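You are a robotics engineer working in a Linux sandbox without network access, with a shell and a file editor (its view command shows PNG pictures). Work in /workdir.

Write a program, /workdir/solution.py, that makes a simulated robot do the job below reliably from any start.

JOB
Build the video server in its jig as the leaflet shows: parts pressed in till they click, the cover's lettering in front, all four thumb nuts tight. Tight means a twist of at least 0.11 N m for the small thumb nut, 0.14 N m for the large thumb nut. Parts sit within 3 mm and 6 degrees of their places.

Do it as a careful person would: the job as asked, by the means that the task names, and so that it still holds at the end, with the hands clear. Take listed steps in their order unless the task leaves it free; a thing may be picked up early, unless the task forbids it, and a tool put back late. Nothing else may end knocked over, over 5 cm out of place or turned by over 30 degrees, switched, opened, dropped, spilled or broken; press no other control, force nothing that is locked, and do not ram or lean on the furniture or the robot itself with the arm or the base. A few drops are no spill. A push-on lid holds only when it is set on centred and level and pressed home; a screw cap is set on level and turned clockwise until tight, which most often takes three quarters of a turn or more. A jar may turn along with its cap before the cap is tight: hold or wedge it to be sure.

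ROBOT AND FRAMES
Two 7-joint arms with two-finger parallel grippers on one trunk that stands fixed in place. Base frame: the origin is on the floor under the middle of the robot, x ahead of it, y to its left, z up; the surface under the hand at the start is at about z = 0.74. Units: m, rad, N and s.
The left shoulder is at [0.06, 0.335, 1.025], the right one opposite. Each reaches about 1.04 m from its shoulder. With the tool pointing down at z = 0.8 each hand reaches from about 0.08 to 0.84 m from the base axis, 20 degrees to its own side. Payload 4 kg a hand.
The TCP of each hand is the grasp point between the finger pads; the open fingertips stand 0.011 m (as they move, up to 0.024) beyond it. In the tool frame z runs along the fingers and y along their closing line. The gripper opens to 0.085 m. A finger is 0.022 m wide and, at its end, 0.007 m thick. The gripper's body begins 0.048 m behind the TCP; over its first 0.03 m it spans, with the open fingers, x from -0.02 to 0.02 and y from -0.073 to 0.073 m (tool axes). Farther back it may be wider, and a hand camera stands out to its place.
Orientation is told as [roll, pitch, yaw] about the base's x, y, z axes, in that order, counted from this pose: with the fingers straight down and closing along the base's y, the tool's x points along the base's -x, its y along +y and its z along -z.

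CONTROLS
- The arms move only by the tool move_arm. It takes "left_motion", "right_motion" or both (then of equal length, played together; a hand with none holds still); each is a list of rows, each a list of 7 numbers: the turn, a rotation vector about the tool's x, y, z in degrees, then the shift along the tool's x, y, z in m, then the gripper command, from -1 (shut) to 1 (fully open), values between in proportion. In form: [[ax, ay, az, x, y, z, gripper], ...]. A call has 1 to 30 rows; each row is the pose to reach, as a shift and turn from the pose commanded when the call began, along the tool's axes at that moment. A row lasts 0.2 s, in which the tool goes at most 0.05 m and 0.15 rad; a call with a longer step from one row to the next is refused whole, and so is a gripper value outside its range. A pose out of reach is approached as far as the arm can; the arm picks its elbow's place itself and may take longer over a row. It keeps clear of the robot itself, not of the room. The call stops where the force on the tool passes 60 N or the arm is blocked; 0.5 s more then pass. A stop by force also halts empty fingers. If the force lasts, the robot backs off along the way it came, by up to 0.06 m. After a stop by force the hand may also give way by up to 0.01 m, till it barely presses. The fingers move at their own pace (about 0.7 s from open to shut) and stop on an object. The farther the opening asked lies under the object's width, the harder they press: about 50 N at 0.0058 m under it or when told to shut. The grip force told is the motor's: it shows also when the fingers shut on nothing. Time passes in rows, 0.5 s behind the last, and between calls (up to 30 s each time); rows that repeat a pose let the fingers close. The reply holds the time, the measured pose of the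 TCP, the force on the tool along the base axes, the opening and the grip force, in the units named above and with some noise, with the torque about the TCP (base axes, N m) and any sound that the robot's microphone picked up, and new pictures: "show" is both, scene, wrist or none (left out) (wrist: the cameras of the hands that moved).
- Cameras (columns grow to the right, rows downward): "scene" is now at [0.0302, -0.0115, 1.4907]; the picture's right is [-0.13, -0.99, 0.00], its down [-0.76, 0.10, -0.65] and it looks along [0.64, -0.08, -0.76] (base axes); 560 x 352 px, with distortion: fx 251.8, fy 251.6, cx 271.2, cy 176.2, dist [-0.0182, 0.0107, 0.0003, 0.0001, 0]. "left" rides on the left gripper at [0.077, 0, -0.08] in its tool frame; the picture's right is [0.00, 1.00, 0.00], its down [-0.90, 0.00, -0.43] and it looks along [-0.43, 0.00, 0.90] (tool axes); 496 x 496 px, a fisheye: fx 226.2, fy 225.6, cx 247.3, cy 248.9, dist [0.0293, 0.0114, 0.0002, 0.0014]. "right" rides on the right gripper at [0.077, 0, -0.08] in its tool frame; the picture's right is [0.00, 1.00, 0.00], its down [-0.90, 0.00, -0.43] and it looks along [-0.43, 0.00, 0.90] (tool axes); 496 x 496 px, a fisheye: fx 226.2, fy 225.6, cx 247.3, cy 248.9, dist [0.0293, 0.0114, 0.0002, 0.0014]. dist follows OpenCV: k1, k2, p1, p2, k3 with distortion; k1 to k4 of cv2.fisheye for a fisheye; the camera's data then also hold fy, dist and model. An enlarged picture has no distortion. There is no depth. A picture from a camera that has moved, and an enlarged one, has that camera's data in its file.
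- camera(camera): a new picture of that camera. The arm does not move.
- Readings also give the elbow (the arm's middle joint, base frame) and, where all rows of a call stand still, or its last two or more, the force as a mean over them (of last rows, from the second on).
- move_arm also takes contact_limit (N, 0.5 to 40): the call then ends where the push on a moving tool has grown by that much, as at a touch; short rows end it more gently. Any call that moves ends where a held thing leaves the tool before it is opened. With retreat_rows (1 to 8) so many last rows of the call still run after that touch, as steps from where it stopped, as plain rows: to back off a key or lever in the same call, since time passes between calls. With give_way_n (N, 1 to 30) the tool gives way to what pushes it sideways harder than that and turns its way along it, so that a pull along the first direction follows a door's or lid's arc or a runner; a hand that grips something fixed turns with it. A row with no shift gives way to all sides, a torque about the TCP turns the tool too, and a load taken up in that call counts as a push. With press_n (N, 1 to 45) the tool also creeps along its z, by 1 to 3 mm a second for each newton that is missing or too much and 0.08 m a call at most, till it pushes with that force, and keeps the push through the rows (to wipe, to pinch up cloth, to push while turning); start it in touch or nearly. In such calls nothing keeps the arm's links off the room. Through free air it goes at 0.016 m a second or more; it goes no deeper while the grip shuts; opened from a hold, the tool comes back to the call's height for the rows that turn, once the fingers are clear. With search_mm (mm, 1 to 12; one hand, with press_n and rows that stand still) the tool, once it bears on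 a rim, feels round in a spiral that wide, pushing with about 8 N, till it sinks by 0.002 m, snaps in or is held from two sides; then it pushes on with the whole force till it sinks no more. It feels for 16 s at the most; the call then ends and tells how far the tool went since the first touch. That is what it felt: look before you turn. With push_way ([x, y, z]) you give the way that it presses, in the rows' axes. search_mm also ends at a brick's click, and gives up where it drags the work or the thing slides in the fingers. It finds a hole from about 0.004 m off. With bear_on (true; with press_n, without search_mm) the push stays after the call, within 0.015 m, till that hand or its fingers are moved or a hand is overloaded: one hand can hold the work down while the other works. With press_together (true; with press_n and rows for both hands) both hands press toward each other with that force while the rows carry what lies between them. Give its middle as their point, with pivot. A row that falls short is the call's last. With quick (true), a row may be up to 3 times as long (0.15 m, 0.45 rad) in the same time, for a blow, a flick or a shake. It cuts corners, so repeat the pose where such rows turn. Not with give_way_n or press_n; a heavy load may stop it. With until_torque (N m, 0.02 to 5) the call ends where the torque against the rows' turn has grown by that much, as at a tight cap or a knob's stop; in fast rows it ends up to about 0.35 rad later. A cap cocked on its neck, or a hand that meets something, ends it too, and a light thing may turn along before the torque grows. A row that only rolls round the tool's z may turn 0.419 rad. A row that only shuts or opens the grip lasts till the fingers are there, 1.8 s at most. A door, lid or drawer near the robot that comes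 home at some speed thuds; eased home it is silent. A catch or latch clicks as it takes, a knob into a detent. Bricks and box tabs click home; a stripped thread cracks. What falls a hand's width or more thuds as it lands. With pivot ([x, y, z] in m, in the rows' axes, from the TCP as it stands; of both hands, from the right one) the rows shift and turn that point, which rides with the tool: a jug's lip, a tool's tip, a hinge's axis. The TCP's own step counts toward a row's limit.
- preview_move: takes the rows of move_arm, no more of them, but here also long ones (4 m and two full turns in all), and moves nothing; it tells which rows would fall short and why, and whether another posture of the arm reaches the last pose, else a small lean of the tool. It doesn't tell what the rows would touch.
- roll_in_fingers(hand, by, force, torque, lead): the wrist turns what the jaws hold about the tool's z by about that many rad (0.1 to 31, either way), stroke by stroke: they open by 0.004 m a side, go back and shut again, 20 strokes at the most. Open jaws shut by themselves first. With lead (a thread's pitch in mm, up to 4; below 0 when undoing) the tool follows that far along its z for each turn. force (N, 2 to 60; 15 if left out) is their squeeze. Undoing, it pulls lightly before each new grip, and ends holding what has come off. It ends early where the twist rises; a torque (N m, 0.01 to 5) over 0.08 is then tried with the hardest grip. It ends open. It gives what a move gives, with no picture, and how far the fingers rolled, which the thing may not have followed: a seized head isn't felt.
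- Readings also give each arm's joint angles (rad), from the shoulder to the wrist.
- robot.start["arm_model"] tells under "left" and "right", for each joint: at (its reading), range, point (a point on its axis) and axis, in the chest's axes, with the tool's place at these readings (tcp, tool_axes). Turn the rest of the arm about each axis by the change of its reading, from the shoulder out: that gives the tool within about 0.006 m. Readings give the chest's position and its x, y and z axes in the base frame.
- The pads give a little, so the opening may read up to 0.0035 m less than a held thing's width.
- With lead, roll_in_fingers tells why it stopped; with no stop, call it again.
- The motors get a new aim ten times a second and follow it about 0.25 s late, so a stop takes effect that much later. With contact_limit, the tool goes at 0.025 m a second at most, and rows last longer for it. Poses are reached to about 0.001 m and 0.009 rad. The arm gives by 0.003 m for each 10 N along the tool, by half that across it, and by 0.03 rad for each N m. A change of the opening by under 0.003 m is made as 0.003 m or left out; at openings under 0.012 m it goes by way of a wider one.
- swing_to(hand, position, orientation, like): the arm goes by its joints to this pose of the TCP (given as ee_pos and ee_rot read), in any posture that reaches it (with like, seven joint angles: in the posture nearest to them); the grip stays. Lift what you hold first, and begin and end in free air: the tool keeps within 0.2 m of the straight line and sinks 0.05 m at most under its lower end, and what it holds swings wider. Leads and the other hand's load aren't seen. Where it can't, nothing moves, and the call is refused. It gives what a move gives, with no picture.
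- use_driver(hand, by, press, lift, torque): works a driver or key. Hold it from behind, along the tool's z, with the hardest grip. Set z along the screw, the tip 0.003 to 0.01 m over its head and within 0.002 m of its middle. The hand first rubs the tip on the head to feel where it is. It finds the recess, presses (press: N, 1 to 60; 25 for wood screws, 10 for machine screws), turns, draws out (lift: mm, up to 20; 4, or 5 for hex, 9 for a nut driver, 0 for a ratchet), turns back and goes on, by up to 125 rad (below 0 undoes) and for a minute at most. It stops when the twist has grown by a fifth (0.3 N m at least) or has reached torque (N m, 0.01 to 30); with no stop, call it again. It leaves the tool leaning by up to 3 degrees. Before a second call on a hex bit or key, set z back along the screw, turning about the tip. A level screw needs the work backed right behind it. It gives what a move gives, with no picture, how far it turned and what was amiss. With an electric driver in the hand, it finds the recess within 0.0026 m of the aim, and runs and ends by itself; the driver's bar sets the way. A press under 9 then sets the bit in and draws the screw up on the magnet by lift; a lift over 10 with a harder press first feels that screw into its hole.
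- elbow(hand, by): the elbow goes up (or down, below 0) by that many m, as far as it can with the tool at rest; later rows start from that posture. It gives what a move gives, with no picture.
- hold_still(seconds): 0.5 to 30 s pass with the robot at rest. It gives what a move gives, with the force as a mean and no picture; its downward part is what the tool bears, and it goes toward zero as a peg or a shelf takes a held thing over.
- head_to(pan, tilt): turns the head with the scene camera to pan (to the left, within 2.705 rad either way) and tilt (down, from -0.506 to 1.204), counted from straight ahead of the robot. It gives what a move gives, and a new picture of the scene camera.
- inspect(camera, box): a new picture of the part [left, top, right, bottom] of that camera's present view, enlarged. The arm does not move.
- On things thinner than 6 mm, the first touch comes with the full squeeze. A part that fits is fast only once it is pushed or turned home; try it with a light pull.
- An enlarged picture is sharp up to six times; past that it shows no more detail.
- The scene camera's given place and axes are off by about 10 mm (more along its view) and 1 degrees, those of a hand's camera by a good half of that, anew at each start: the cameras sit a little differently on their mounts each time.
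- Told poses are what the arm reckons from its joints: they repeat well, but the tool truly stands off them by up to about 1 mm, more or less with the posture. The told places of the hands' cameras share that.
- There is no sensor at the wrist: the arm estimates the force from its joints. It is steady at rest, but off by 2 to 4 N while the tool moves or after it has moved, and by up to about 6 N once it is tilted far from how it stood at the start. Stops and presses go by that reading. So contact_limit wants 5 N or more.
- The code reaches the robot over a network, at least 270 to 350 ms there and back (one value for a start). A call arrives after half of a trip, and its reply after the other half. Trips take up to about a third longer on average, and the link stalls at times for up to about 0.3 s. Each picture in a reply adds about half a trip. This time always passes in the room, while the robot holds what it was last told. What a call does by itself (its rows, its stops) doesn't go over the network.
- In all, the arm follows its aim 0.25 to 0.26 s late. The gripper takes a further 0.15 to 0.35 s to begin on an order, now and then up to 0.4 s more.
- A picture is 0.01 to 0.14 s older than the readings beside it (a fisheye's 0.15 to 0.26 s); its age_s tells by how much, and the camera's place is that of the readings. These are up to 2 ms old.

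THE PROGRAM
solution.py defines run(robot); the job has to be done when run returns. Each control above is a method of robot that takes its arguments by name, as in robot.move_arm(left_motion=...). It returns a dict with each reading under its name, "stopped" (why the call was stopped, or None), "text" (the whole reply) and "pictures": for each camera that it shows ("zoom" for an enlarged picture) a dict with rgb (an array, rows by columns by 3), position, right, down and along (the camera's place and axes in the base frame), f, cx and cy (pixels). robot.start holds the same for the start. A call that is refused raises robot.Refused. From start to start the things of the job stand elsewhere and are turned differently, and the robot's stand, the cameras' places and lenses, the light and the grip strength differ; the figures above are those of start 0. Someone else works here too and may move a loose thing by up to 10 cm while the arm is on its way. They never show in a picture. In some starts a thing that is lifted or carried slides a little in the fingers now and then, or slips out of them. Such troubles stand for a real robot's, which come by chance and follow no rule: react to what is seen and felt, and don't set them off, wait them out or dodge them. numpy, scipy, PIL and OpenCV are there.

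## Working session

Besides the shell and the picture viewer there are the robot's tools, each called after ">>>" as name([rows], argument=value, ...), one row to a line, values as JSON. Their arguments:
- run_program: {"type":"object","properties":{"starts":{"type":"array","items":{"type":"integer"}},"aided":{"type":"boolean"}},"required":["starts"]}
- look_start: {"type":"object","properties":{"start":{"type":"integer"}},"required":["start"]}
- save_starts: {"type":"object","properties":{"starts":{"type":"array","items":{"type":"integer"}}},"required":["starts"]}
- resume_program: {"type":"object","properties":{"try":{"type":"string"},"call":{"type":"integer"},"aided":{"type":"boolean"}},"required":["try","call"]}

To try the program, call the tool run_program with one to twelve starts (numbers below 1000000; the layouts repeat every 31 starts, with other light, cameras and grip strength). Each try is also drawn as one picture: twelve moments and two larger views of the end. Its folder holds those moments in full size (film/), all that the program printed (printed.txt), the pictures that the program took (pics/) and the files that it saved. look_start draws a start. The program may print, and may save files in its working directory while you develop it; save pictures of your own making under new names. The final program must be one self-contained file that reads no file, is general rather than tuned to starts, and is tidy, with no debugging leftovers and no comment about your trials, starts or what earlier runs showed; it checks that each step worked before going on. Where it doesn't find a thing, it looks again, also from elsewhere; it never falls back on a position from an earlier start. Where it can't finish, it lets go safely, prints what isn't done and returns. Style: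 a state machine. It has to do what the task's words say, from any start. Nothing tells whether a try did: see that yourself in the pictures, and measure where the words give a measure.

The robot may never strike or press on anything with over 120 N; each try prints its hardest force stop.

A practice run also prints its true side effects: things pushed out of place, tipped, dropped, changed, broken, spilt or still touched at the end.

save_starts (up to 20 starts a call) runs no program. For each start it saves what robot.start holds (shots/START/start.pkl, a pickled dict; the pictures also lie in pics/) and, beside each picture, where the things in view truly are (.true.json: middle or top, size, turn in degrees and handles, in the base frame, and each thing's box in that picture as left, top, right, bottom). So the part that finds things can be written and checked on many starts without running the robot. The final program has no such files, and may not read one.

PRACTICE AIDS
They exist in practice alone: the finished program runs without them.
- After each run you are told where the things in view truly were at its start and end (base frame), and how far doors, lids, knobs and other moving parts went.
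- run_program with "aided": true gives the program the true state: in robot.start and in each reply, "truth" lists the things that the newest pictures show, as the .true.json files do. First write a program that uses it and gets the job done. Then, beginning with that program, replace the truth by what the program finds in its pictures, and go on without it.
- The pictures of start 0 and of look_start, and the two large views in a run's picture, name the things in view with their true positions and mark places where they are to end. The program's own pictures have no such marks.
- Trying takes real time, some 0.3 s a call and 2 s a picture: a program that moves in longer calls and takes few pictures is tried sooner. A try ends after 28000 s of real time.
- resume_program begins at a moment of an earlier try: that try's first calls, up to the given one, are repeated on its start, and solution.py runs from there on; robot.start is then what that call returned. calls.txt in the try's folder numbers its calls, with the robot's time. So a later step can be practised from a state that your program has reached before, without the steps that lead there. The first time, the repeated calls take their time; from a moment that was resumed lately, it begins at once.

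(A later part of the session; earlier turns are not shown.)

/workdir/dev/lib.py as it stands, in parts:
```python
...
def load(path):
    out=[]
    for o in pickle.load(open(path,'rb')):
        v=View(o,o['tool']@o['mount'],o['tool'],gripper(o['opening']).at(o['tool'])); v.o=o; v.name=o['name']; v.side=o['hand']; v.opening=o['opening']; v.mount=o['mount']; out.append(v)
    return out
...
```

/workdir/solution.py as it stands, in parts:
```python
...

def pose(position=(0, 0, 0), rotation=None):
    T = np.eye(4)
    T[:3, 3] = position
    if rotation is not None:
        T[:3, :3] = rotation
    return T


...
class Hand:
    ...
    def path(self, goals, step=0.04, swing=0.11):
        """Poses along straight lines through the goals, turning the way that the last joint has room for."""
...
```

```bash
cd /workdir && N=44 W=200 dev/lr 058_start23 235 440 'barred|plan|    short|TROUBLE|down|check|swing'
```

```text
[236 0s] # plan power block left tool [ 0.   20.3  27.72] z [ 0.   -0.87 -0.5 ] y [-1. -0.  0.] w 32.0 aside [ 10.   200.    -0.01] tilts [30, 60]
[244 745s]     short left [-49.74  54.11   5.24   8.19 -25.2  -12.79] [0.353, 1.0, 0.618, 1.817, -1.557, 1.419, -3.063] margin 0.13
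[245 749s] !! TROUBLE the hand does not reach its goal
[247 756s]     short left [-49.54  54.41   5.14   8.26 -25.51 -12.37] [0.34, 0.993, 0.597, 1.826, -1.557, 1.4, -3.053] margin 0.12
[248 760s] !! TROUBLE the hand does not reach its goal
[256 771s] # down power block [-0.32  0.33  0.47 -0.28  0.03  0.07] F [0.7 1.1 2.4] w 0.032
[264 789s] # plan power block left tool [ 0.   23.77 29.72] z [ 0.   -0.87 -0.5 ] y [-1. -0.  0.] w 32.0 aside [ 10.   200.    -0.01] tilts [30, 60]
[272 814s]     short left [-37.81  89.48   8.17  50.52  37.42 -60.11] [1.398, 0.935, 0.894, 2.079, -3.077, -0.009, -3.042] margin 0.55
[273 820s] !! TROUBLE the hand does not reach its goal
[279 828s] # down power block [ 0.39  0.2   0.51  0.33 -0.18  0.27] F [1.5 1.2 3.3] w 0.032
[328 978s] # plan power block left tool [ 0.   19.5  41.11] z [ 0.   -0.87 -0.5 ] y [1. 0. 0.] w 32.0 aside [ 10.   200.    -0.01] tilts [30, 60]
[339 1005s] # down power block [-0.38 -0.71 -0.05  0.13  0.18  0.48] F [-0.3 -0.8  5.9] w 0.032
[347 1020s] # plan power block right tool [ 0.    0.   39.91] z [ 0. -0. -1.] y [-1. -0.  0.] w 32.0  [ 8.  76.  11.6] tilts [0, 0]
[360 1052s] # down power block [ 0.2  -0.54 -0.15  0.02  0.07  0.24] F [ 1.4 -2.   1.6] w 0.032
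[367 1061s] # check power block 0.83 [ 0.01 -0.62 -0.32 -1.24 -0.11  0.27] err [ 0.81  0.16 -0.77] tilt 1/0
```

```bash
cd /workdir && export OMP_NUM_THREADS=1 OPENBLAS_NUM_THREADS=1 && cp -r src dev/src_059 && python dev/final.py && cp solution.py dev/solution_059.py && python -c "import solution" && diff dev/solution_052.py solution.py | grep -c '^[<>]'; grep -c 'note(\|Dev\.' solution.py
```

```text
2127 lines
58
0
```

>>> run_program(starts=[25,26,27,28,29,30])

```text
start 25: the program ran to its end; ended at 1958 s after 726 calls; force stops 0; side effects: none; picture: runs/059_start25/film.png
truly, at the start (base frame, m): main board middle [0.738, -0.074, 0.766], turned -102.0 degrees; server cover middle [0.74, 0.115, 0.804], turned -90.0 degrees; small thumb nut middle [0.58, 0.03, 0.753], turned -90.0 degrees; small thumb nut middle [0.563, 0.077, 0.753], turned -12.0 degrees; heat sink middle [0.715, -0.21, 0.76], turned -90.0 degrees; memory module middle [0.635, 0.06, 0.763], turned -90.0 degrees; network card middle [0.578, 0.163, 0.753], turned 177.0 degrees; power block middle [0.592, 0.243, 0.758], turned 97.0 degrees; cooling fan middle [0.64, -0.403, 0.753], turned -149.0 degrees; disk cage middle [0.716, -0.283, 0.763], turned -104.0 degrees; small disk middle [0.735, -0.38, 0.783], turned -90.0 degrees; small disk middle [0.735, -0.44, 0.783], turned -90.0 degrees; large thumb nut middle [0.6, -0.275, 0.754], turned -90.0 degrees; large thumb nut middle [0.6, -0.325, 0.754], turned -90.0 degrees; server chassis middle [0.58, -0.12, 0.797], turned -90.0 degrees; server kit board middle [0.655, -0.12, 0.749], turned -90.0 degrees
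truly, at the end (base frame, m): main board middle [0.58, -0.086, 0.766], turned -90.0 degrees; server cover middle [0.581, -0.121, 0.808], turned -90.0 degrees; small thumb nut middle [0.613, -0.126, 0.765], turned -135.0 degrees; small thumb nut middle [0.549, -0.05, 0.765], turned -37.0 degrees; heat sink middle [0.576, -0.086, 0.774], turned 90.0 degrees; memory module middle [0.538, -0.1, 0.775], turned -90.0 degrees; network card middle [0.572, -0.129, 0.78], turned 90.0 degrees; power block middle [0.588, -0.045, 0.773], turned 90.0 degrees; cooling fan middle [0.576, -0.086, 0.787], turned -90.0 degrees; disk cage middle [0.581, -0.182, 0.767], turned -90.0 degrees; small disk middle [0.581, -0.167, 0.791], turned -90.0 degrees; small disk middle [0.581, -0.197, 0.791], turned -90.0 degrees; large thumb nut middle [0.581, -0.02, 0.843], turned -103.0 degrees; large thumb nut middle [0.581, -0.22, 0.843], turned -119.0 degrees; server chassis middle [0.581, -0.12, 0.797], turned -90.0 degrees; teal t-shirt middle [0.671, 0.564, 0.786], its own corners (two of the hem, then the upper outer ends) [[0.714, 0.662, 0.742], [0.695, 0.63, 0.741], [0.631, 0.66, 0.771], [0.646, 0.66, 0.744]], the middle of its top edge [0.65, 0.505, 0.819], 12% lying open
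Trouble: the hand does not reach its goal
The server is built.

start 26: the program ran to its end; ended at 1685 s after 611 calls; force stops 0; side effects: none; picture: runs/059_start26/film.png
truly, at the start (base frame, m): main board middle [0.73, -0.04, 0.766], turned -90.0 degrees; server cover middle [0.74, 0.165, 0.804], turned -90.0 degrees; small thumb nut middle [0.58, 0.08, 0.753], turned -90.0 degrees; small thumb nut middle [0.563, 0.134, 0.753], turned -159.0 degrees; heat sink middle [0.734, -0.181, 0.76], turned -114.0 degrees; memory module middle [0.635, 0.11, 0.763], turned -90.0 degrees; network card middle [0.625, 0.276, 0.753], turned 76.0 degrees; power block middle [0.567, 0.242, 0.758], turned 100.0 degrees; cooling fan middle [0.527, -0.354, 0.753], turned 36.0 degrees; disk cage middle [0.73, -0.25, 0.763], turned -90.0 degrees; small disk middle [0.735, -0.33, 0.783], turned -90.0 degrees; small disk middle [0.735, -0.39, 0.783], turned -90.0 degrees; large thumb nut middle [0.6, -0.225, 0.754], turned -90.0 degrees; large thumb nut middle [0.6, -0.275, 0.754], turned -90.0 degrees; server chassis middle [0.58, -0.07, 0.797], turned -90.0 degrees; server kit board middle [0.655, -0.07, 0.749], turned -90.0 degrees
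truly, at the end (base frame, m): main board middle [0.579, -0.036, 0.766], turned -90.0 degrees; server cover middle [0.579, -0.071, 0.808], turned -90.0 degrees; small thumb nut middle [0.612, -0.076, 0.765], turned -149.0 degrees; small thumb nut middle [0.548, 0.0, 0.765], turned 177.0 degrees; heat sink middle [0.575, -0.036, 0.774], turned -90.0 degrees; memory module middle [0.537, -0.05, 0.775], turned -90.0 degrees; network card middle [0.571, -0.079, 0.78], turned 89.0 degrees; power block middle [0.587, 0.005, 0.773], turned 90.0 degrees; cooling fan middle [0.575, -0.036, 0.787], turned -1.0 degrees; disk cage middle [0.58, -0.132, 0.767], turned -90.0 degrees; small disk middle [0.58, -0.117, 0.791], turned -90.0 degrees; small disk middle [0.58, -0.147, 0.791], turned -90.0 degrees; large thumb nut middle [0.58, 0.03, 0.843], turned -105.0 degrees; large thumb nut middle [0.579, -0.17, 0.843], turned -109.0 degrees
The server is built.

start 27: the program ran to its end; ended at 2071 s after 776 calls; force stops 0; side effects: none; picture: runs/059_start27/film.png
truly, at the start (base frame, m): main board middle [0.73, -0.04, 0.766], turned -90.0 degrees; server cover middle [0.74, 0.165, 0.804], turned -90.0 degrees; small thumb nut middle [0.58, 0.08, 0.753], turned -90.0 degrees; small thumb nut middle [0.581, 0.148, 0.753], turned -152.0 degrees; heat sink middle [0.698, -0.155, 0.76], turned 68.0 degrees; memory module middle [0.635, 0.11, 0.763], turned -90.0 degrees; network card middle [0.634, 0.222, 0.753], turned 179.0 degrees; power block middle [0.568, 0.242, 0.758], turned 78.0 degrees; cooling fan middle [0.548, -0.333, 0.753], turned 30.0 degrees; disk cage middle [0.73, -0.25, 0.763], turned -90.0 degrees; small disk middle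 [0.735, -0.33, 0.783], turned -90.0 degrees; small disk middle [0.735, -0.39, 0.783], turned -90.0 degrees; large thumb nut middle [0.6, -0.225, 0.754], turned -90.0 degrees; large thumb nut middle [0.6, -0.275, 0.754], turned -90.0 degrees; server chassis middle [0.58, -0.07, 0.797], turned -90.0 degrees; server kit board middle [0.655, -0.07, 0.749], turned -90.0 degrees
truly, at the end (base frame, m): main board middle [0.58, -0.036, 0.766], turned -90.0 degrees; server cover middle [0.58, -0.071, 0.808], turned -90.0 degrees; small thumb nut middle [0.612, -0.077, 0.765], turned -78.0 degrees; small thumb nut middle [0.548, -0.001, 0.765], turned 161.0 degrees; heat sink middle [0.576, -0.036, 0.774], turned 90.0 degrees; memory module middle [0.538, -0.05, 0.775], turned -90.0 degrees; network card middle [0.571, -0.079, 0.78], turned 90.0 degrees; power block middle [0.588, 0.005, 0.773], turned 89.0 degrees; cooling fan middle [0.576, -0.036, 0.787], turned 0.0 degrees; disk cage middle [0.58, -0.133, 0.767], turned -90.0 degrees; small disk middle [0.58, -0.118, 0.791], turned -90.0 degrees; small disk middle [0.58, -0.148, 0.791], turned -90.0 degrees; large thumb nut middle [0.58, 0.029, 0.843], turned -97.0 degrees; large thumb nut middle [0.58, -0.171, 0.843], turned -103.0 degrees
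Trouble: the small thumb nut has moved
Trouble: the small thumb nut is not where it was
Trouble: the memory module did not click
Trouble: the memory module is not where it was
The server is built.

start 28: the program ran to its end; ended at 2041 s after 720 calls; force stops 0; side effects: none; picture: runs/059_start28/film.png
truly, at the start (base frame, m): main board middle [0.73, -0.09, 0.766], turned -90.0 degrees; server cover middle [0.74, 0.115, 0.804], turned -90.0 degrees; small thumb nut middle [0.58, 0.03, 0.753], turned -90.0 degrees; small thumb nut middle [0.58, 0.08, 0.753], turned -90.0 degrees; heat sink middle [0.688, -0.197, 0.76], turned 9.0 degrees; memory module middle [0.635, 0.06, 0.763], turned -90.0 degrees; network card middle [0.591, 0.111, 0.753], turned -86.0 degrees; power block middle [0.558, 0.25, 0.758], turned 96.0 degrees; cooling fan middle [0.618, -0.439, 0.753], turned -86.0 degrees; disk cage middle [0.708, -0.298, 0.763], turned 80.0 degrees; small disk middle [0.735, -0.38, 0.783], turned -90.0 degrees; small disk middle [0.735, -0.44, 0.783], turned -90.0 degrees; large thumb nut middle [0.605, -0.265, 0.754], turned -112.0 degrees; large thumb nut middle [0.6, -0.325, 0.754], turned -90.0 degrees; server chassis middle [0.58, -0.12, 0.797], turned -90.0 degrees; server kit board middle [0.655, -0.12, 0.749], turned -90.0 degrees
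truly, at the end (base frame, m): main board middle [0.579, -0.085, 0.766], turned -90.0 degrees; server cover middle [0.58, -0.12, 0.808], turned -90.0 degrees; small thumb nut middle [0.612, -0.126, 0.765], turned -139.0 degrees; small thumb nut middle [0.548, -0.05, 0.765], turned -112.0 degrees; heat sink middle [0.575, -0.085, 0.774], turned 89.0 degrees; memory module middle [0.537, -0.099, 0.775], turned 90.0 degrees; network card middle [0.571, -0.128, 0.78], turned 90.0 degrees; power block middle [0.588, -0.044, 0.773], turned 90.0 degrees; cooling fan middle [0.575, -0.085, 0.787], turned -90.0 degrees; disk cage middle [0.58, -0.182, 0.767], turned 90.0 degrees; small disk middle [0.58, -0.167, 0.791], turned -90.0 degrees; small disk middle [0.58, -0.197, 0.791], turned -90.0 degrees; large thumb nut middle [0.58, -0.22, 0.843], turned -134.0 degrees; large thumb nut middle [0.58, -0.02, 0.843], turned -120.0 degrees; server chassis middle [0.58, -0.12, 0.797], turned -90.0 degrees; teal t-shirt middle [0.671, 0.564, 0.786], its own corners (two of the hem, then the upper outer ends) [[0.714, 0.663, 0.742], [0.695, 0.63, 0.741], [0.631, 0.661, 0.771], [0.645, 0.66, 0.744]], the middle of its top edge [0.649, 0.505, 0.819], 12% lying open
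Trouble: the hand did not get through: stopped in row 7 (left hand): the held thing left the tool; the commanded pose is now the measured one
The server is built.

start 29: the program ran to its end; ended at 1858 s after 650 calls; force stops 0; side effects: none; picture: runs/059_start29/film.png
truly, at the start (base frame, m): main board middle [0.73, -0.14, 0.766], turned -90.0 degrees; server cover middle [0.74, 0.065, 0.804], turned -90.0 degrees; small thumb nut middle [0.58, -0.02, 0.753], turned -90.0 degrees; small thumb nut middle [0.58, 0.03, 0.753], turned -90.0 degrees; heat sink middle [0.715, -0.26, 0.76], turned -90.0 degrees; memory module middle [0.635, 0.01, 0.763], turned -90.0 degrees; network card middle [0.576, 0.076, 0.753], turned 62.0 degrees; power block middle [0.601, 0.129, 0.758], turned 10.0 degrees; cooling fan middle [0.737, -0.532, 0.753], turned -1.0 degrees; disk cage middle [0.73, -0.35, 0.763], turned -90.0 degrees; small disk middle [0.735, -0.43, 0.783], turned -90.0 degrees; small disk middle [0.735, -0.49, 0.783], turned -90.0 degrees; large thumb nut middle [0.6, -0.325, 0.754], turned -90.0 degrees; large thumb nut middle [0.6, -0.375, 0.754], turned -90.0 degrees; server chassis middle [0.58, -0.17, 0.797], turned -90.0 degrees; server kit board middle [0.655, -0.17, 0.749], turned -90.0 degrees
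truly, at the end (base frame, m): main board middle [0.579, -0.135, 0.766], turned -90.0 degrees; server cover middle [0.579, -0.17, 0.808], turned -90.0 degrees; small thumb nut middle [0.612, -0.175, 0.765], turned -137.0 degrees; small thumb nut middle [0.548, -0.099, 0.765], turned -107.0 degrees; heat sink middle [0.575, -0.135, 0.774], turned -90.0 degrees; memory module middle [0.537, -0.149, 0.775], turned -90.0 degrees; network card middle [0.571, -0.178, 0.78], turned 90.0 degrees; power block middle [0.587, -0.094, 0.773], turned 90.0 degrees; disk cage middle [0.58, -0.231, 0.767], turned -90.0 degrees; small disk middle [0.58, -0.216, 0.791], turned -90.0 degrees; small disk middle [0.579, -0.246, 0.791], turned -90.0 degrees; large thumb nut middle [0.579, -0.269, 0.843], turned -110.0 degrees; large thumb nut middle [0.58, -0.069, 0.843], turned -103.0 degrees; server chassis middle [0.58, -0.169, 0.797], turned -90.0 degrees; teal t-shirt middle [0.671, 0.514, 0.786], its own corners (two of the hem, then the upper outer ends) [[0.714, 0.613, 0.742], [0.695, 0.58, 0.741], [0.631, 0.611, 0.771], [0.645, 0.61, 0.744]], the middle of its top edge [0.649, 0.455, 0.819], 12% lying open
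Trouble: the hand did not get through: stopped in row 4 (right hand): the held thing left the tool; the commanded pose is now the measured one
The server is built.

start 30: the program ran to its end; ended at 1861 s after 657 calls; force stops 0; side effects: none; picture: runs/059_start30/film.png
truly, at the start (base frame, m): main board middle [0.737, -0.016, 0.766], turned 176.0 degrees; server cover middle [0.74, 0.165, 0.804], turned -90.0 degrees; small thumb nut middle [0.58, 0.08, 0.753], turned -90.0 degrees; small thumb nut middle [0.58, 0.13, 0.753], turned -90.0 degrees; heat sink middle [0.785, -0.162, 0.76], turned 8.0 degrees; memory module middle [0.635, 0.11, 0.763], turned -90.0 degrees; network card middle [0.589, 0.219, 0.753], turned -120.0 degrees; power block middle [0.643, 0.227, 0.758], turned -104.0 degrees; cooling fan middle [0.633, -0.363, 0.753], turned -51.0 degrees; disk cage middle [0.73, -0.25, 0.763], turned -90.0 degrees; small disk middle [0.735, -0.33, 0.783], turned -90.0 degrees; small disk middle [0.735, -0.39, 0.783], turned -90.0 degrees; large thumb nut middle [0.615, -0.21, 0.754], turned -34.0 degrees; large thumb nut middle [0.6, -0.275, 0.754], turned -90.0 degrees; server chassis middle [0.58, -0.07, 0.797], turned -90.0 degrees; server kit board middle [0.655, -0.07, 0.749], turned -90.0 degrees
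truly, at the end (base frame, m): main board middle [0.579, -0.035, 0.766], turned -90.0 degrees; server cover middle [0.58, -0.07, 0.808], turned -90.0 degrees; small thumb nut middle [0.548, 0.0, 0.765], turned -117.0 degrees; small thumb nut middle [0.612, -0.076, 0.765], turned -108.0 degrees; heat sink middle [0.575, -0.035, 0.774], turned -91.0 degrees; memory module middle [0.537, -0.049, 0.775], turned -90.0 degrees; network card middle [0.571, -0.078, 0.78], turned 90.0 degrees; power block middle [0.587, 0.006, 0.773], turned 90.0 degrees; cooling fan middle [0.575, -0.035, 0.787], turned 0.0 degrees; disk cage middle [0.58, -0.132, 0.767], turned -90.0 degrees; small disk middle [0.58, -0.117, 0.791], turned -90.0 degrees; small disk middle [0.58, -0.147, 0.791], turned -90.0 degrees; large thumb nut middle [0.58, -0.17, 0.843], turned -41.0 degrees; large thumb nut middle [0.58, 0.03, 0.843], turned -112.0 degrees
The server is built.
```

```bash
cd /workdir && cmp solution.py dev/solution_059.py && cat > dev/p.py <<'E'
import sys,glob,json,cv2,numpy as np,os
# the late pictures that look at the fan's place, before the cover goes on
rows=[]
for run,ky in (('052_start20',-0.07),('052_start21',-0.07),('059_start29',-0.17),('059_start27',-0.07)):
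    P=np.array([0.57,ky+0.035,0.785]); out=[]
    for f in sorted(glob.glob(f'/workdir/runs/{run}/pics/*_zoom.png')):
        d=json.load(open(f[:-4]+'.json')); v=P-np.array(d['position']); z=v@d['along']; im=cv2.imread(f)
        u,w=d['f']*(v@d['right'])/z+d['cx'],d['f']*(v@d['down'])/z+d['cy']
        if z>0 and 0.1<u/im.shape[1]<0.9 and 0.1<w/im.shape[0]<0.9:
            hsv=cv2.cvtColor(im,cv2.COLOR_BGR2HSV); yellow=((hsv[...,0]>15)&(hsv[...,0]<35)&(hsv[...,1]>170)&(hsv[...,2]>110)).mean()
            if yellow>0.002: out.append((f,im))
    ims=[]
    for f,im in out[-3:]:
        im=cv2.resize(im,(330,330)); cv2.putText(im,run[4:]+' '+os.path.basename(f)[:3],(5,20),0,0.6,(0,255,255),2); ims.append(im)
    rows.append(np.hstack(ims))
cv2.imwrite('/workdir/v/m059.png',np.vstack(rows))
E
python dev/p.py
```

```text
(no output)
```

View /workdir/v/m059.png

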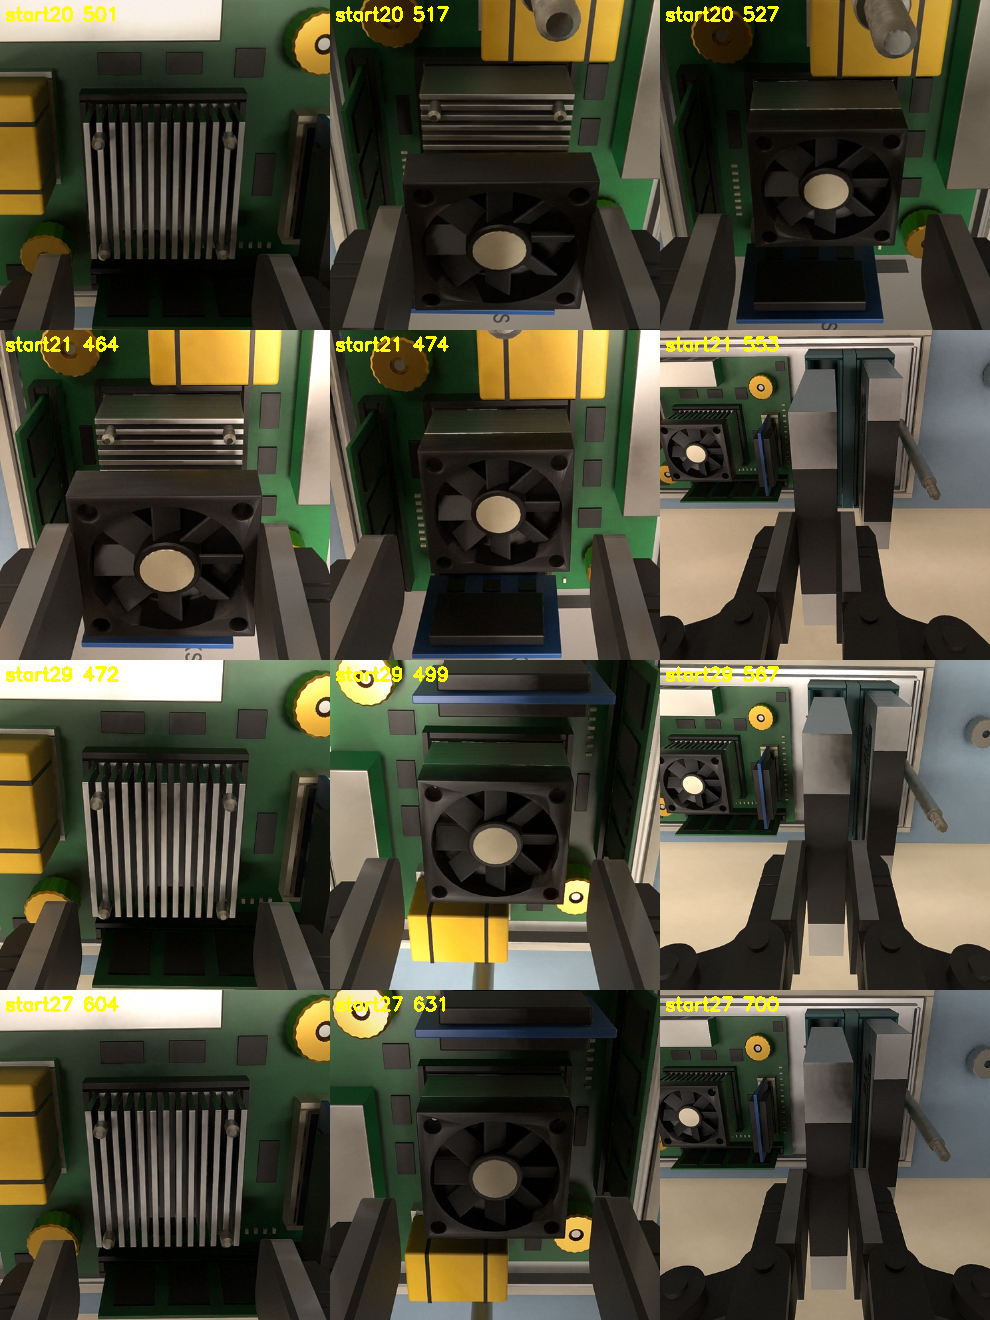

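>>> run_program(starts=[54,133,161,200])

```text
start 54: the program ran to its end; ended at 1932 s after 710 calls; force stops 0; side effects: none; picture: runs/060_start54/film.png
truly, at the start (base frame, m): main board middle [0.73, -0.14, 0.766], turned -90.0 degrees; server cover middle [0.74, 0.065, 0.804], turned -90.0 degrees; small thumb nut middle [0.58, -0.02, 0.753], turned -90.0 degrees; small thumb nut middle [0.566, 0.03, 0.753], turned 58.0 degrees; heat sink middle [0.696, -0.271, 0.76], turned 138.0 degrees; memory module middle [0.635, 0.01, 0.763], turned -90.0 degrees; network card middle [0.594, 0.123, 0.753], turned 82.0 degrees; power block middle [0.626, 0.185, 0.758], turned -24.0 degrees; cooling fan middle [0.602, -0.438, 0.753], turned 1.0 degrees; disk cage middle [0.73, -0.35, 0.763], turned -90.0 degrees; small disk middle [0.735, -0.43, 0.783], turned -90.0 degrees; small disk middle [0.735, -0.49, 0.783], turned -90.0 degrees; large thumb nut middle [0.6, -0.325, 0.754], turned -90.0 degrees; large thumb nut middle [0.6, -0.375, 0.754], turned -90.0 degrees; server chassis middle [0.58, -0.17, 0.797], turned -90.0 degrees; server kit board middle [0.655, -0.17, 0.749], turned -90.0 degrees
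truly, at the end (base frame, m): main board middle [0.579, -0.136, 0.766], turned -90.0 degrees; server cover middle [0.579, -0.17, 0.808], turned -90.0 degrees; small thumb nut middle [0.612, -0.176, 0.765], turned -148.0 degrees; small thumb nut middle [0.548, -0.1, 0.765], turned 32.0 degrees; heat sink middle [0.575, -0.136, 0.774], turned 90.0 degrees; memory module middle [0.537, -0.15, 0.775], turned -90.0 degrees; network card middle [0.571, -0.179, 0.78], turned 90.0 degrees; power block middle [0.587, -0.095, 0.773], turned -90.0 degrees; cooling fan middle [0.575, -0.136, 0.787], turned 0.0 degrees; disk cage middle [0.58, -0.232, 0.767], turned -90.0 degrees; small disk middle [0.58, -0.217, 0.791], turned -90.0 degrees; small disk middle [0.58, -0.247, 0.791], turned -90.0 degrees; large thumb nut middle [0.58, -0.07, 0.843], turned -101.0 degrees; large thumb nut middle [0.58, -0.27, 0.843], turned -129.0 degrees; server chassis middle [0.58, -0.17, 0.797], turned -90.0 degrees; teal t-shirt middle [0.671, 0.514, 0.786], its own corners (two of the hem, then the upper outer ends) [[0.714, 0.613, 0.742], [0.695, 0.58, 0.741], [0.631, 0.611, 0.771], [0.645, 0.61, 0.744]], the middle of its top edge [0.649, 0.455, 0.819], 12% lying open
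Trouble: there is no clear way for the hand
The server is built.

start 133: the program ran to its end; ended at 1766 s after 647 calls; force stops 0; side effects: none; picture: runs/060_start133/film.png
truly, at the start (base frame, m): main board middle [0.73, -0.04, 0.766], turned -90.0 degrees; server cover middle [0.74, 0.165, 0.804], turned -90.0 degrees; small thumb nut middle [0.58, 0.08, 0.753], turned -90.0 degrees; small thumb nut middle [0.6, 0.145, 0.753], turned 59.0 degrees; heat sink middle [0.742, -0.137, 0.76], turned 99.0 degrees; memory module middle [0.635, 0.11, 0.763], turned -90.0 degrees; network card middle [0.619, 0.227, 0.753], turned 39.0 degrees; power block middle [0.565, 0.193, 0.758], turned -54.0 degrees; cooling fan middle [0.644, -0.446, 0.752], turned -25.0 degrees; disk cage middle [0.73, -0.25, 0.763], turned -90.0 degrees; small disk middle [0.735, -0.33, 0.783], turned -90.0 degrees; small disk middle [0.735, -0.39, 0.783], turned -90.0 degrees; large thumb nut middle [0.612, -0.222, 0.754], turned 24.0 degrees; large thumb nut middle [0.6, -0.275, 0.754], turned -90.0 degrees; server chassis middle [0.58, -0.07, 0.797], turned -90.0 degrees; server kit board middle [0.655, -0.07, 0.749], turned -90.0 degrees
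truly, at the end (base frame, m): main board middle [0.579, -0.035, 0.766], turned -90.0 degrees; server cover middle [0.58, -0.069, 0.808], turned -90.0 degrees; small thumb nut middle [0.612, -0.075, 0.765], turned -132.0 degrees; small thumb nut middle [0.548, 0.001, 0.765], turned 31.0 degrees; heat sink middle [0.575, -0.035, 0.774], turned 90.0 degrees; memory module middle [0.537, -0.049, 0.775], turned -90.0 degrees; network card middle [0.571, -0.078, 0.78], turned 90.0 degrees; power block middle [0.587, 0.006, 0.773], turned -90.0 degrees; cooling fan middle [0.575, -0.035, 0.787], turned 0.0 degrees; disk cage middle [0.58, -0.131, 0.767], turned -90.0 degrees; small disk middle [0.58, -0.116, 0.791], turned -90.0 degrees; small disk middle [0.58, -0.146, 0.791], turned -90.0 degrees; large thumb nut middle [0.58, 0.031, 0.843], turned -4.0 degrees; large thumb nut middle [0.58, -0.169, 0.843], turned -119.0 degrees
The server is built.

start 161: the program ran to its end; ended at 1764 s after 617 calls; force stops 0; side effects: none; picture: runs/060_start161/film.png
truly, at the start (base frame, m): main board middle [0.73, -0.04, 0.766], turned -90.0 degrees; server cover middle [0.74, 0.165, 0.804], turned -90.0 degrees; small thumb nut middle [0.575, 0.094, 0.753], turned 48.0 degrees; small thumb nut middle [0.58, 0.13, 0.753], turned -90.0 degrees; heat sink middle [0.703, -0.137, 0.76], turned -5.0 degrees; memory module middle [0.635, 0.11, 0.763], turned -90.0 degrees; network card middle [0.602, 0.276, 0.753], turned 29.0 degrees; power block middle [0.569, 0.178, 0.758], turned 127.0 degrees; cooling fan middle [0.548, -0.352, 0.753], turned 41.0 degrees; disk cage middle [0.743, -0.266, 0.763], turned -71.0 degrees; small disk middle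 [0.735, -0.33, 0.783], turned -90.0 degrees; small disk middle [0.735, -0.39, 0.783], turned -90.0 degrees; large thumb nut middle [0.6, -0.225, 0.754], turned -90.0 degrees; large thumb nut middle [0.6, -0.275, 0.754], turned -90.0 degrees; server chassis middle [0.58, -0.07, 0.797], turned -90.0 degrees; server kit board middle [0.655, -0.07, 0.749], turned -90.0 degrees
truly, at the end (base frame, m): main board middle [0.579, -0.036, 0.766], turned -90.0 degrees; server cover middle [0.58, -0.071, 0.808], turned -90.0 degrees; small thumb nut middle [0.612, -0.077, 0.765], turned 10.0 degrees; small thumb nut middle [0.548, -0.001, 0.765], turned -108.0 degrees; heat sink middle [0.575, -0.036, 0.774], turned -91.0 degrees; memory module middle [0.537, -0.05, 0.775], turned -90.0 degrees; network card middle [0.571, -0.079, 0.78], turned 90.0 degrees; power block middle [0.587, 0.005, 0.773], turned 90.0 degrees; cooling fan middle [0.575, -0.036, 0.787], turned 0.0 degrees; disk cage middle [0.58, -0.133, 0.767], turned -90.0 degrees; small disk middle [0.58, -0.118, 0.791], turned -90.0 degrees; small disk middle [0.58, -0.148, 0.791], turned -90.0 degrees; large thumb nut middle [0.58, 0.029, 0.843], turned -110.0 degrees; large thumb nut middle [0.58, -0.171, 0.843], turned -104.0 degrees
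The server is built.

start 200: the program ran to its end; ended at 1960 s after 736 calls; force stops 0; side effects: none; picture: runs/060_start200/film.png
truly, at the start (base frame, m): main board middle [0.729, -0.017, 0.766], turned 171.0 degrees; server cover middle [0.74, 0.165, 0.804], turned -90.0 degrees; small thumb nut middle [0.592, 0.114, 0.753], turned -64.0 degrees; small thumb nut middle [0.577, 0.149, 0.753], turned 176.0 degrees; heat sink middle [0.744, -0.134, 0.76], turned 12.0 degrees; memory module middle [0.635, 0.11, 0.763], turned -90.0 degrees; network card middle [0.629, 0.237, 0.753], turned 6.0 degrees; power block middle [0.566, 0.28, 0.758], turned -34.0 degrees; cooling fan middle [0.586, -0.384, 0.753], turned 61.0 degrees; disk cage middle [0.73, -0.25, 0.763], turned -90.0 degrees; small disk middle [0.735, -0.33, 0.783], turned -90.0 degrees; small disk middle [0.735, -0.39, 0.783], turned -90.0 degrees; large thumb nut middle [0.6, -0.225, 0.754], turned -90.0 degrees; large thumb nut middle [0.6, -0.275, 0.754], turned -90.0 degrees; server chassis middle [0.58, -0.07, 0.797], turned -90.0 degrees; server kit board middle [0.655, -0.07, 0.749], turned -90.0 degrees
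truly, at the end (base frame, m): main board middle [0.579, -0.035, 0.766], turned -90.0 degrees; server cover middle [0.58, -0.07, 0.808], turned -90.0 degrees; small thumb nut middle [0.548, 0.0, 0.765], turned -105.0 degrees; small thumb nut middle [0.612, -0.076, 0.765], turned 148.0 degrees; memory module middle [0.537, -0.049, 0.775], turned -90.0 degrees; network card middle [0.571, -0.079, 0.78], turned 90.0 degrees; power block middle [0.587, 0.006, 0.773], turned -90.0 degrees; cooling fan middle [0.575, -0.035, 0.787], turned 90.0 degrees; disk cage middle [0.58, -0.132, 0.767], turned -90.0 degrees; small disk middle [0.58, -0.117, 0.791], turned -90.0 degrees; small disk middle [0.58, -0.147, 0.791], turned -90.0 degrees; large thumb nut middle [0.58, 0.03, 0.843], turned -116.0 degrees; large thumb nut middle [0.58, -0.17, 0.843], turned -115.0 degrees
Trouble: the network card does not go into its place
Trouble: the network card does not go into its place
Trouble: the hand did not get through: stopped in row 5 (right hand): the held thing left the tool; the commanded pose is now the measured one
Trouble: the large thumb nut is not where it was
The server is built.
```

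```bash
cd /workdir && cat > dev/p.py <<'E'
import glob,cv2,numpy as np,os
fs=[f for f in sorted(glob.glob('/workdir/runs/059_start27/pics/*_zoom.png')) if 430<int(os.path.basename(f)[:3])<590]
print(len(fs)); fs=fs[-30:]
ims=[]
for f in fs:
    im=cv2.resize(cv2.imread(f),(220,220)); cv2.putText(im,os.path.basename(f)[:3],(5,20),0,0.6,(0,255,255),2); ims.append(im)
while len(ims)%6: ims.append(ims[0]*0)
cv2.imwrite('/workdir/v/m27.png',np.vstack([np.hstack(ims[i:i+6]) for i in range(0,len(ims),6)]))
E
python dev/p.py
```

```text
34
```

View /workdir/v/m27.png

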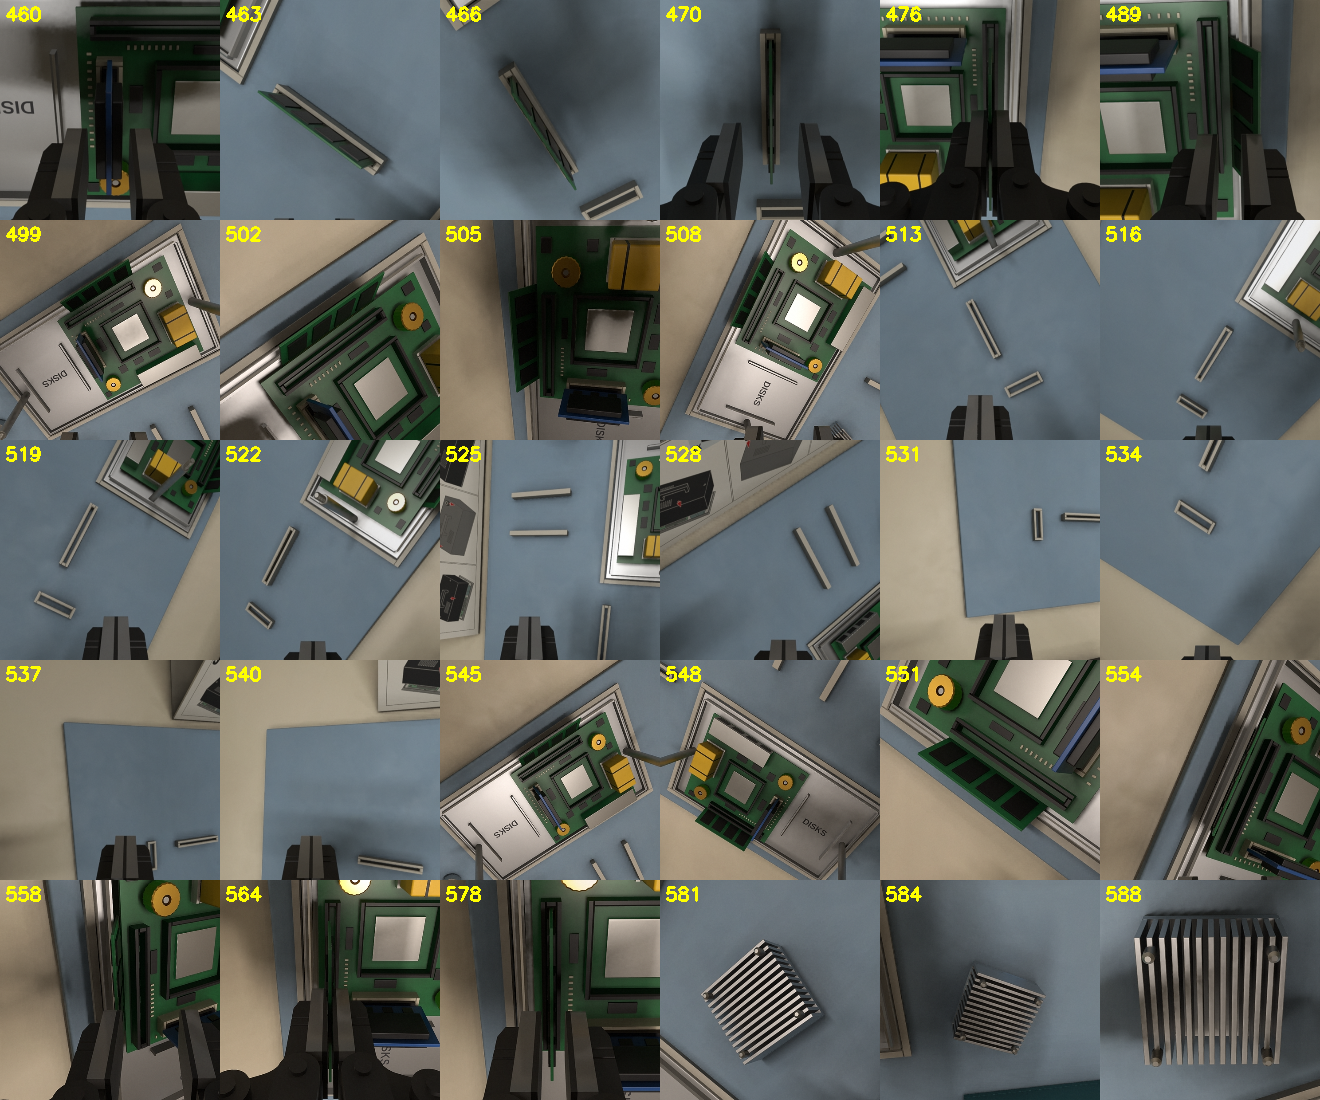

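```bash
cd /workdir && cmp solution.py dev/solution_059.py && cmp solution.py runs/060_start200/solution.py && grep -n 'open(\|truth\|pickle\|note(' solution.py; cat > dev/p.py <<'E'
import glob,json,cv2,numpy as np,os
ims=[]
for run in sorted(glob.glob('/workdir/runs/059_*')+glob.glob('/workdir/runs/060_*')):
    im=cv2.resize(cv2.imread(run+'/film.png')[600:1000,0:640][120:300,170:490],(400,225),interpolation=cv2.INTER_CUBIC)
    cv2.putText(im,run.split('_')[-1],(5,20),0,0.6,(255,255,255),2); ims.append(im)
P=np.array([0.57,-0.035,0.785]); out=[]
for f in sorted(glob.glob('/workdir/runs/060_start200/pics/*_zoom.png')):
    d=json.load(open(f[:-4]+'.json')); v=P-np.array(d['position']); z=v@d['along']; im=cv2.imread(f)
    u,w=d['f']*(v@d['right'])/z+d['cx'],d['f']*(v@d['down'])/z+d['cy']
    hsv=cv2.cvtColor(im,cv2.COLOR_BGR2HSV); green=((hsv[...,0]>45)&(hsv[...,0]<80)&(hsv[...,1]>100)).mean()
    if z>0 and 0.3<u/im.shape[1]<0.7 and 0.3<w/im.shape[0]<0.7 and green>0.08: out.append(cv2.resize(im,(200,225)))
ims+=[np.hstack(out[-4:-2]),np.hstack(out[-2:])]
cv2.imwrite('/workdir/v/ends.png',np.vstack([np.hstack(ims[i:i+3]) for i in range(0,12,3)]))
E
python dev/p.py
```

```text
(no output)
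```

View /workdir/v/ends.png

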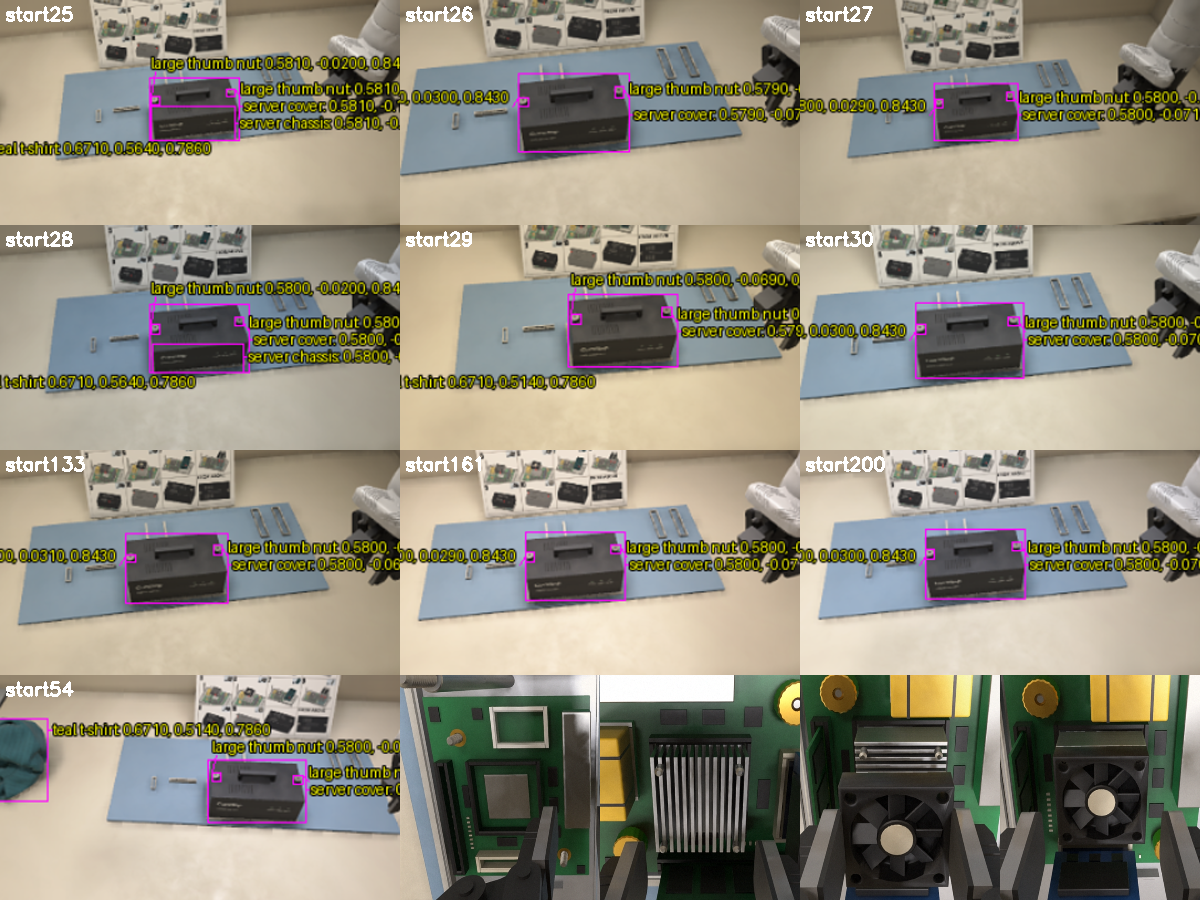

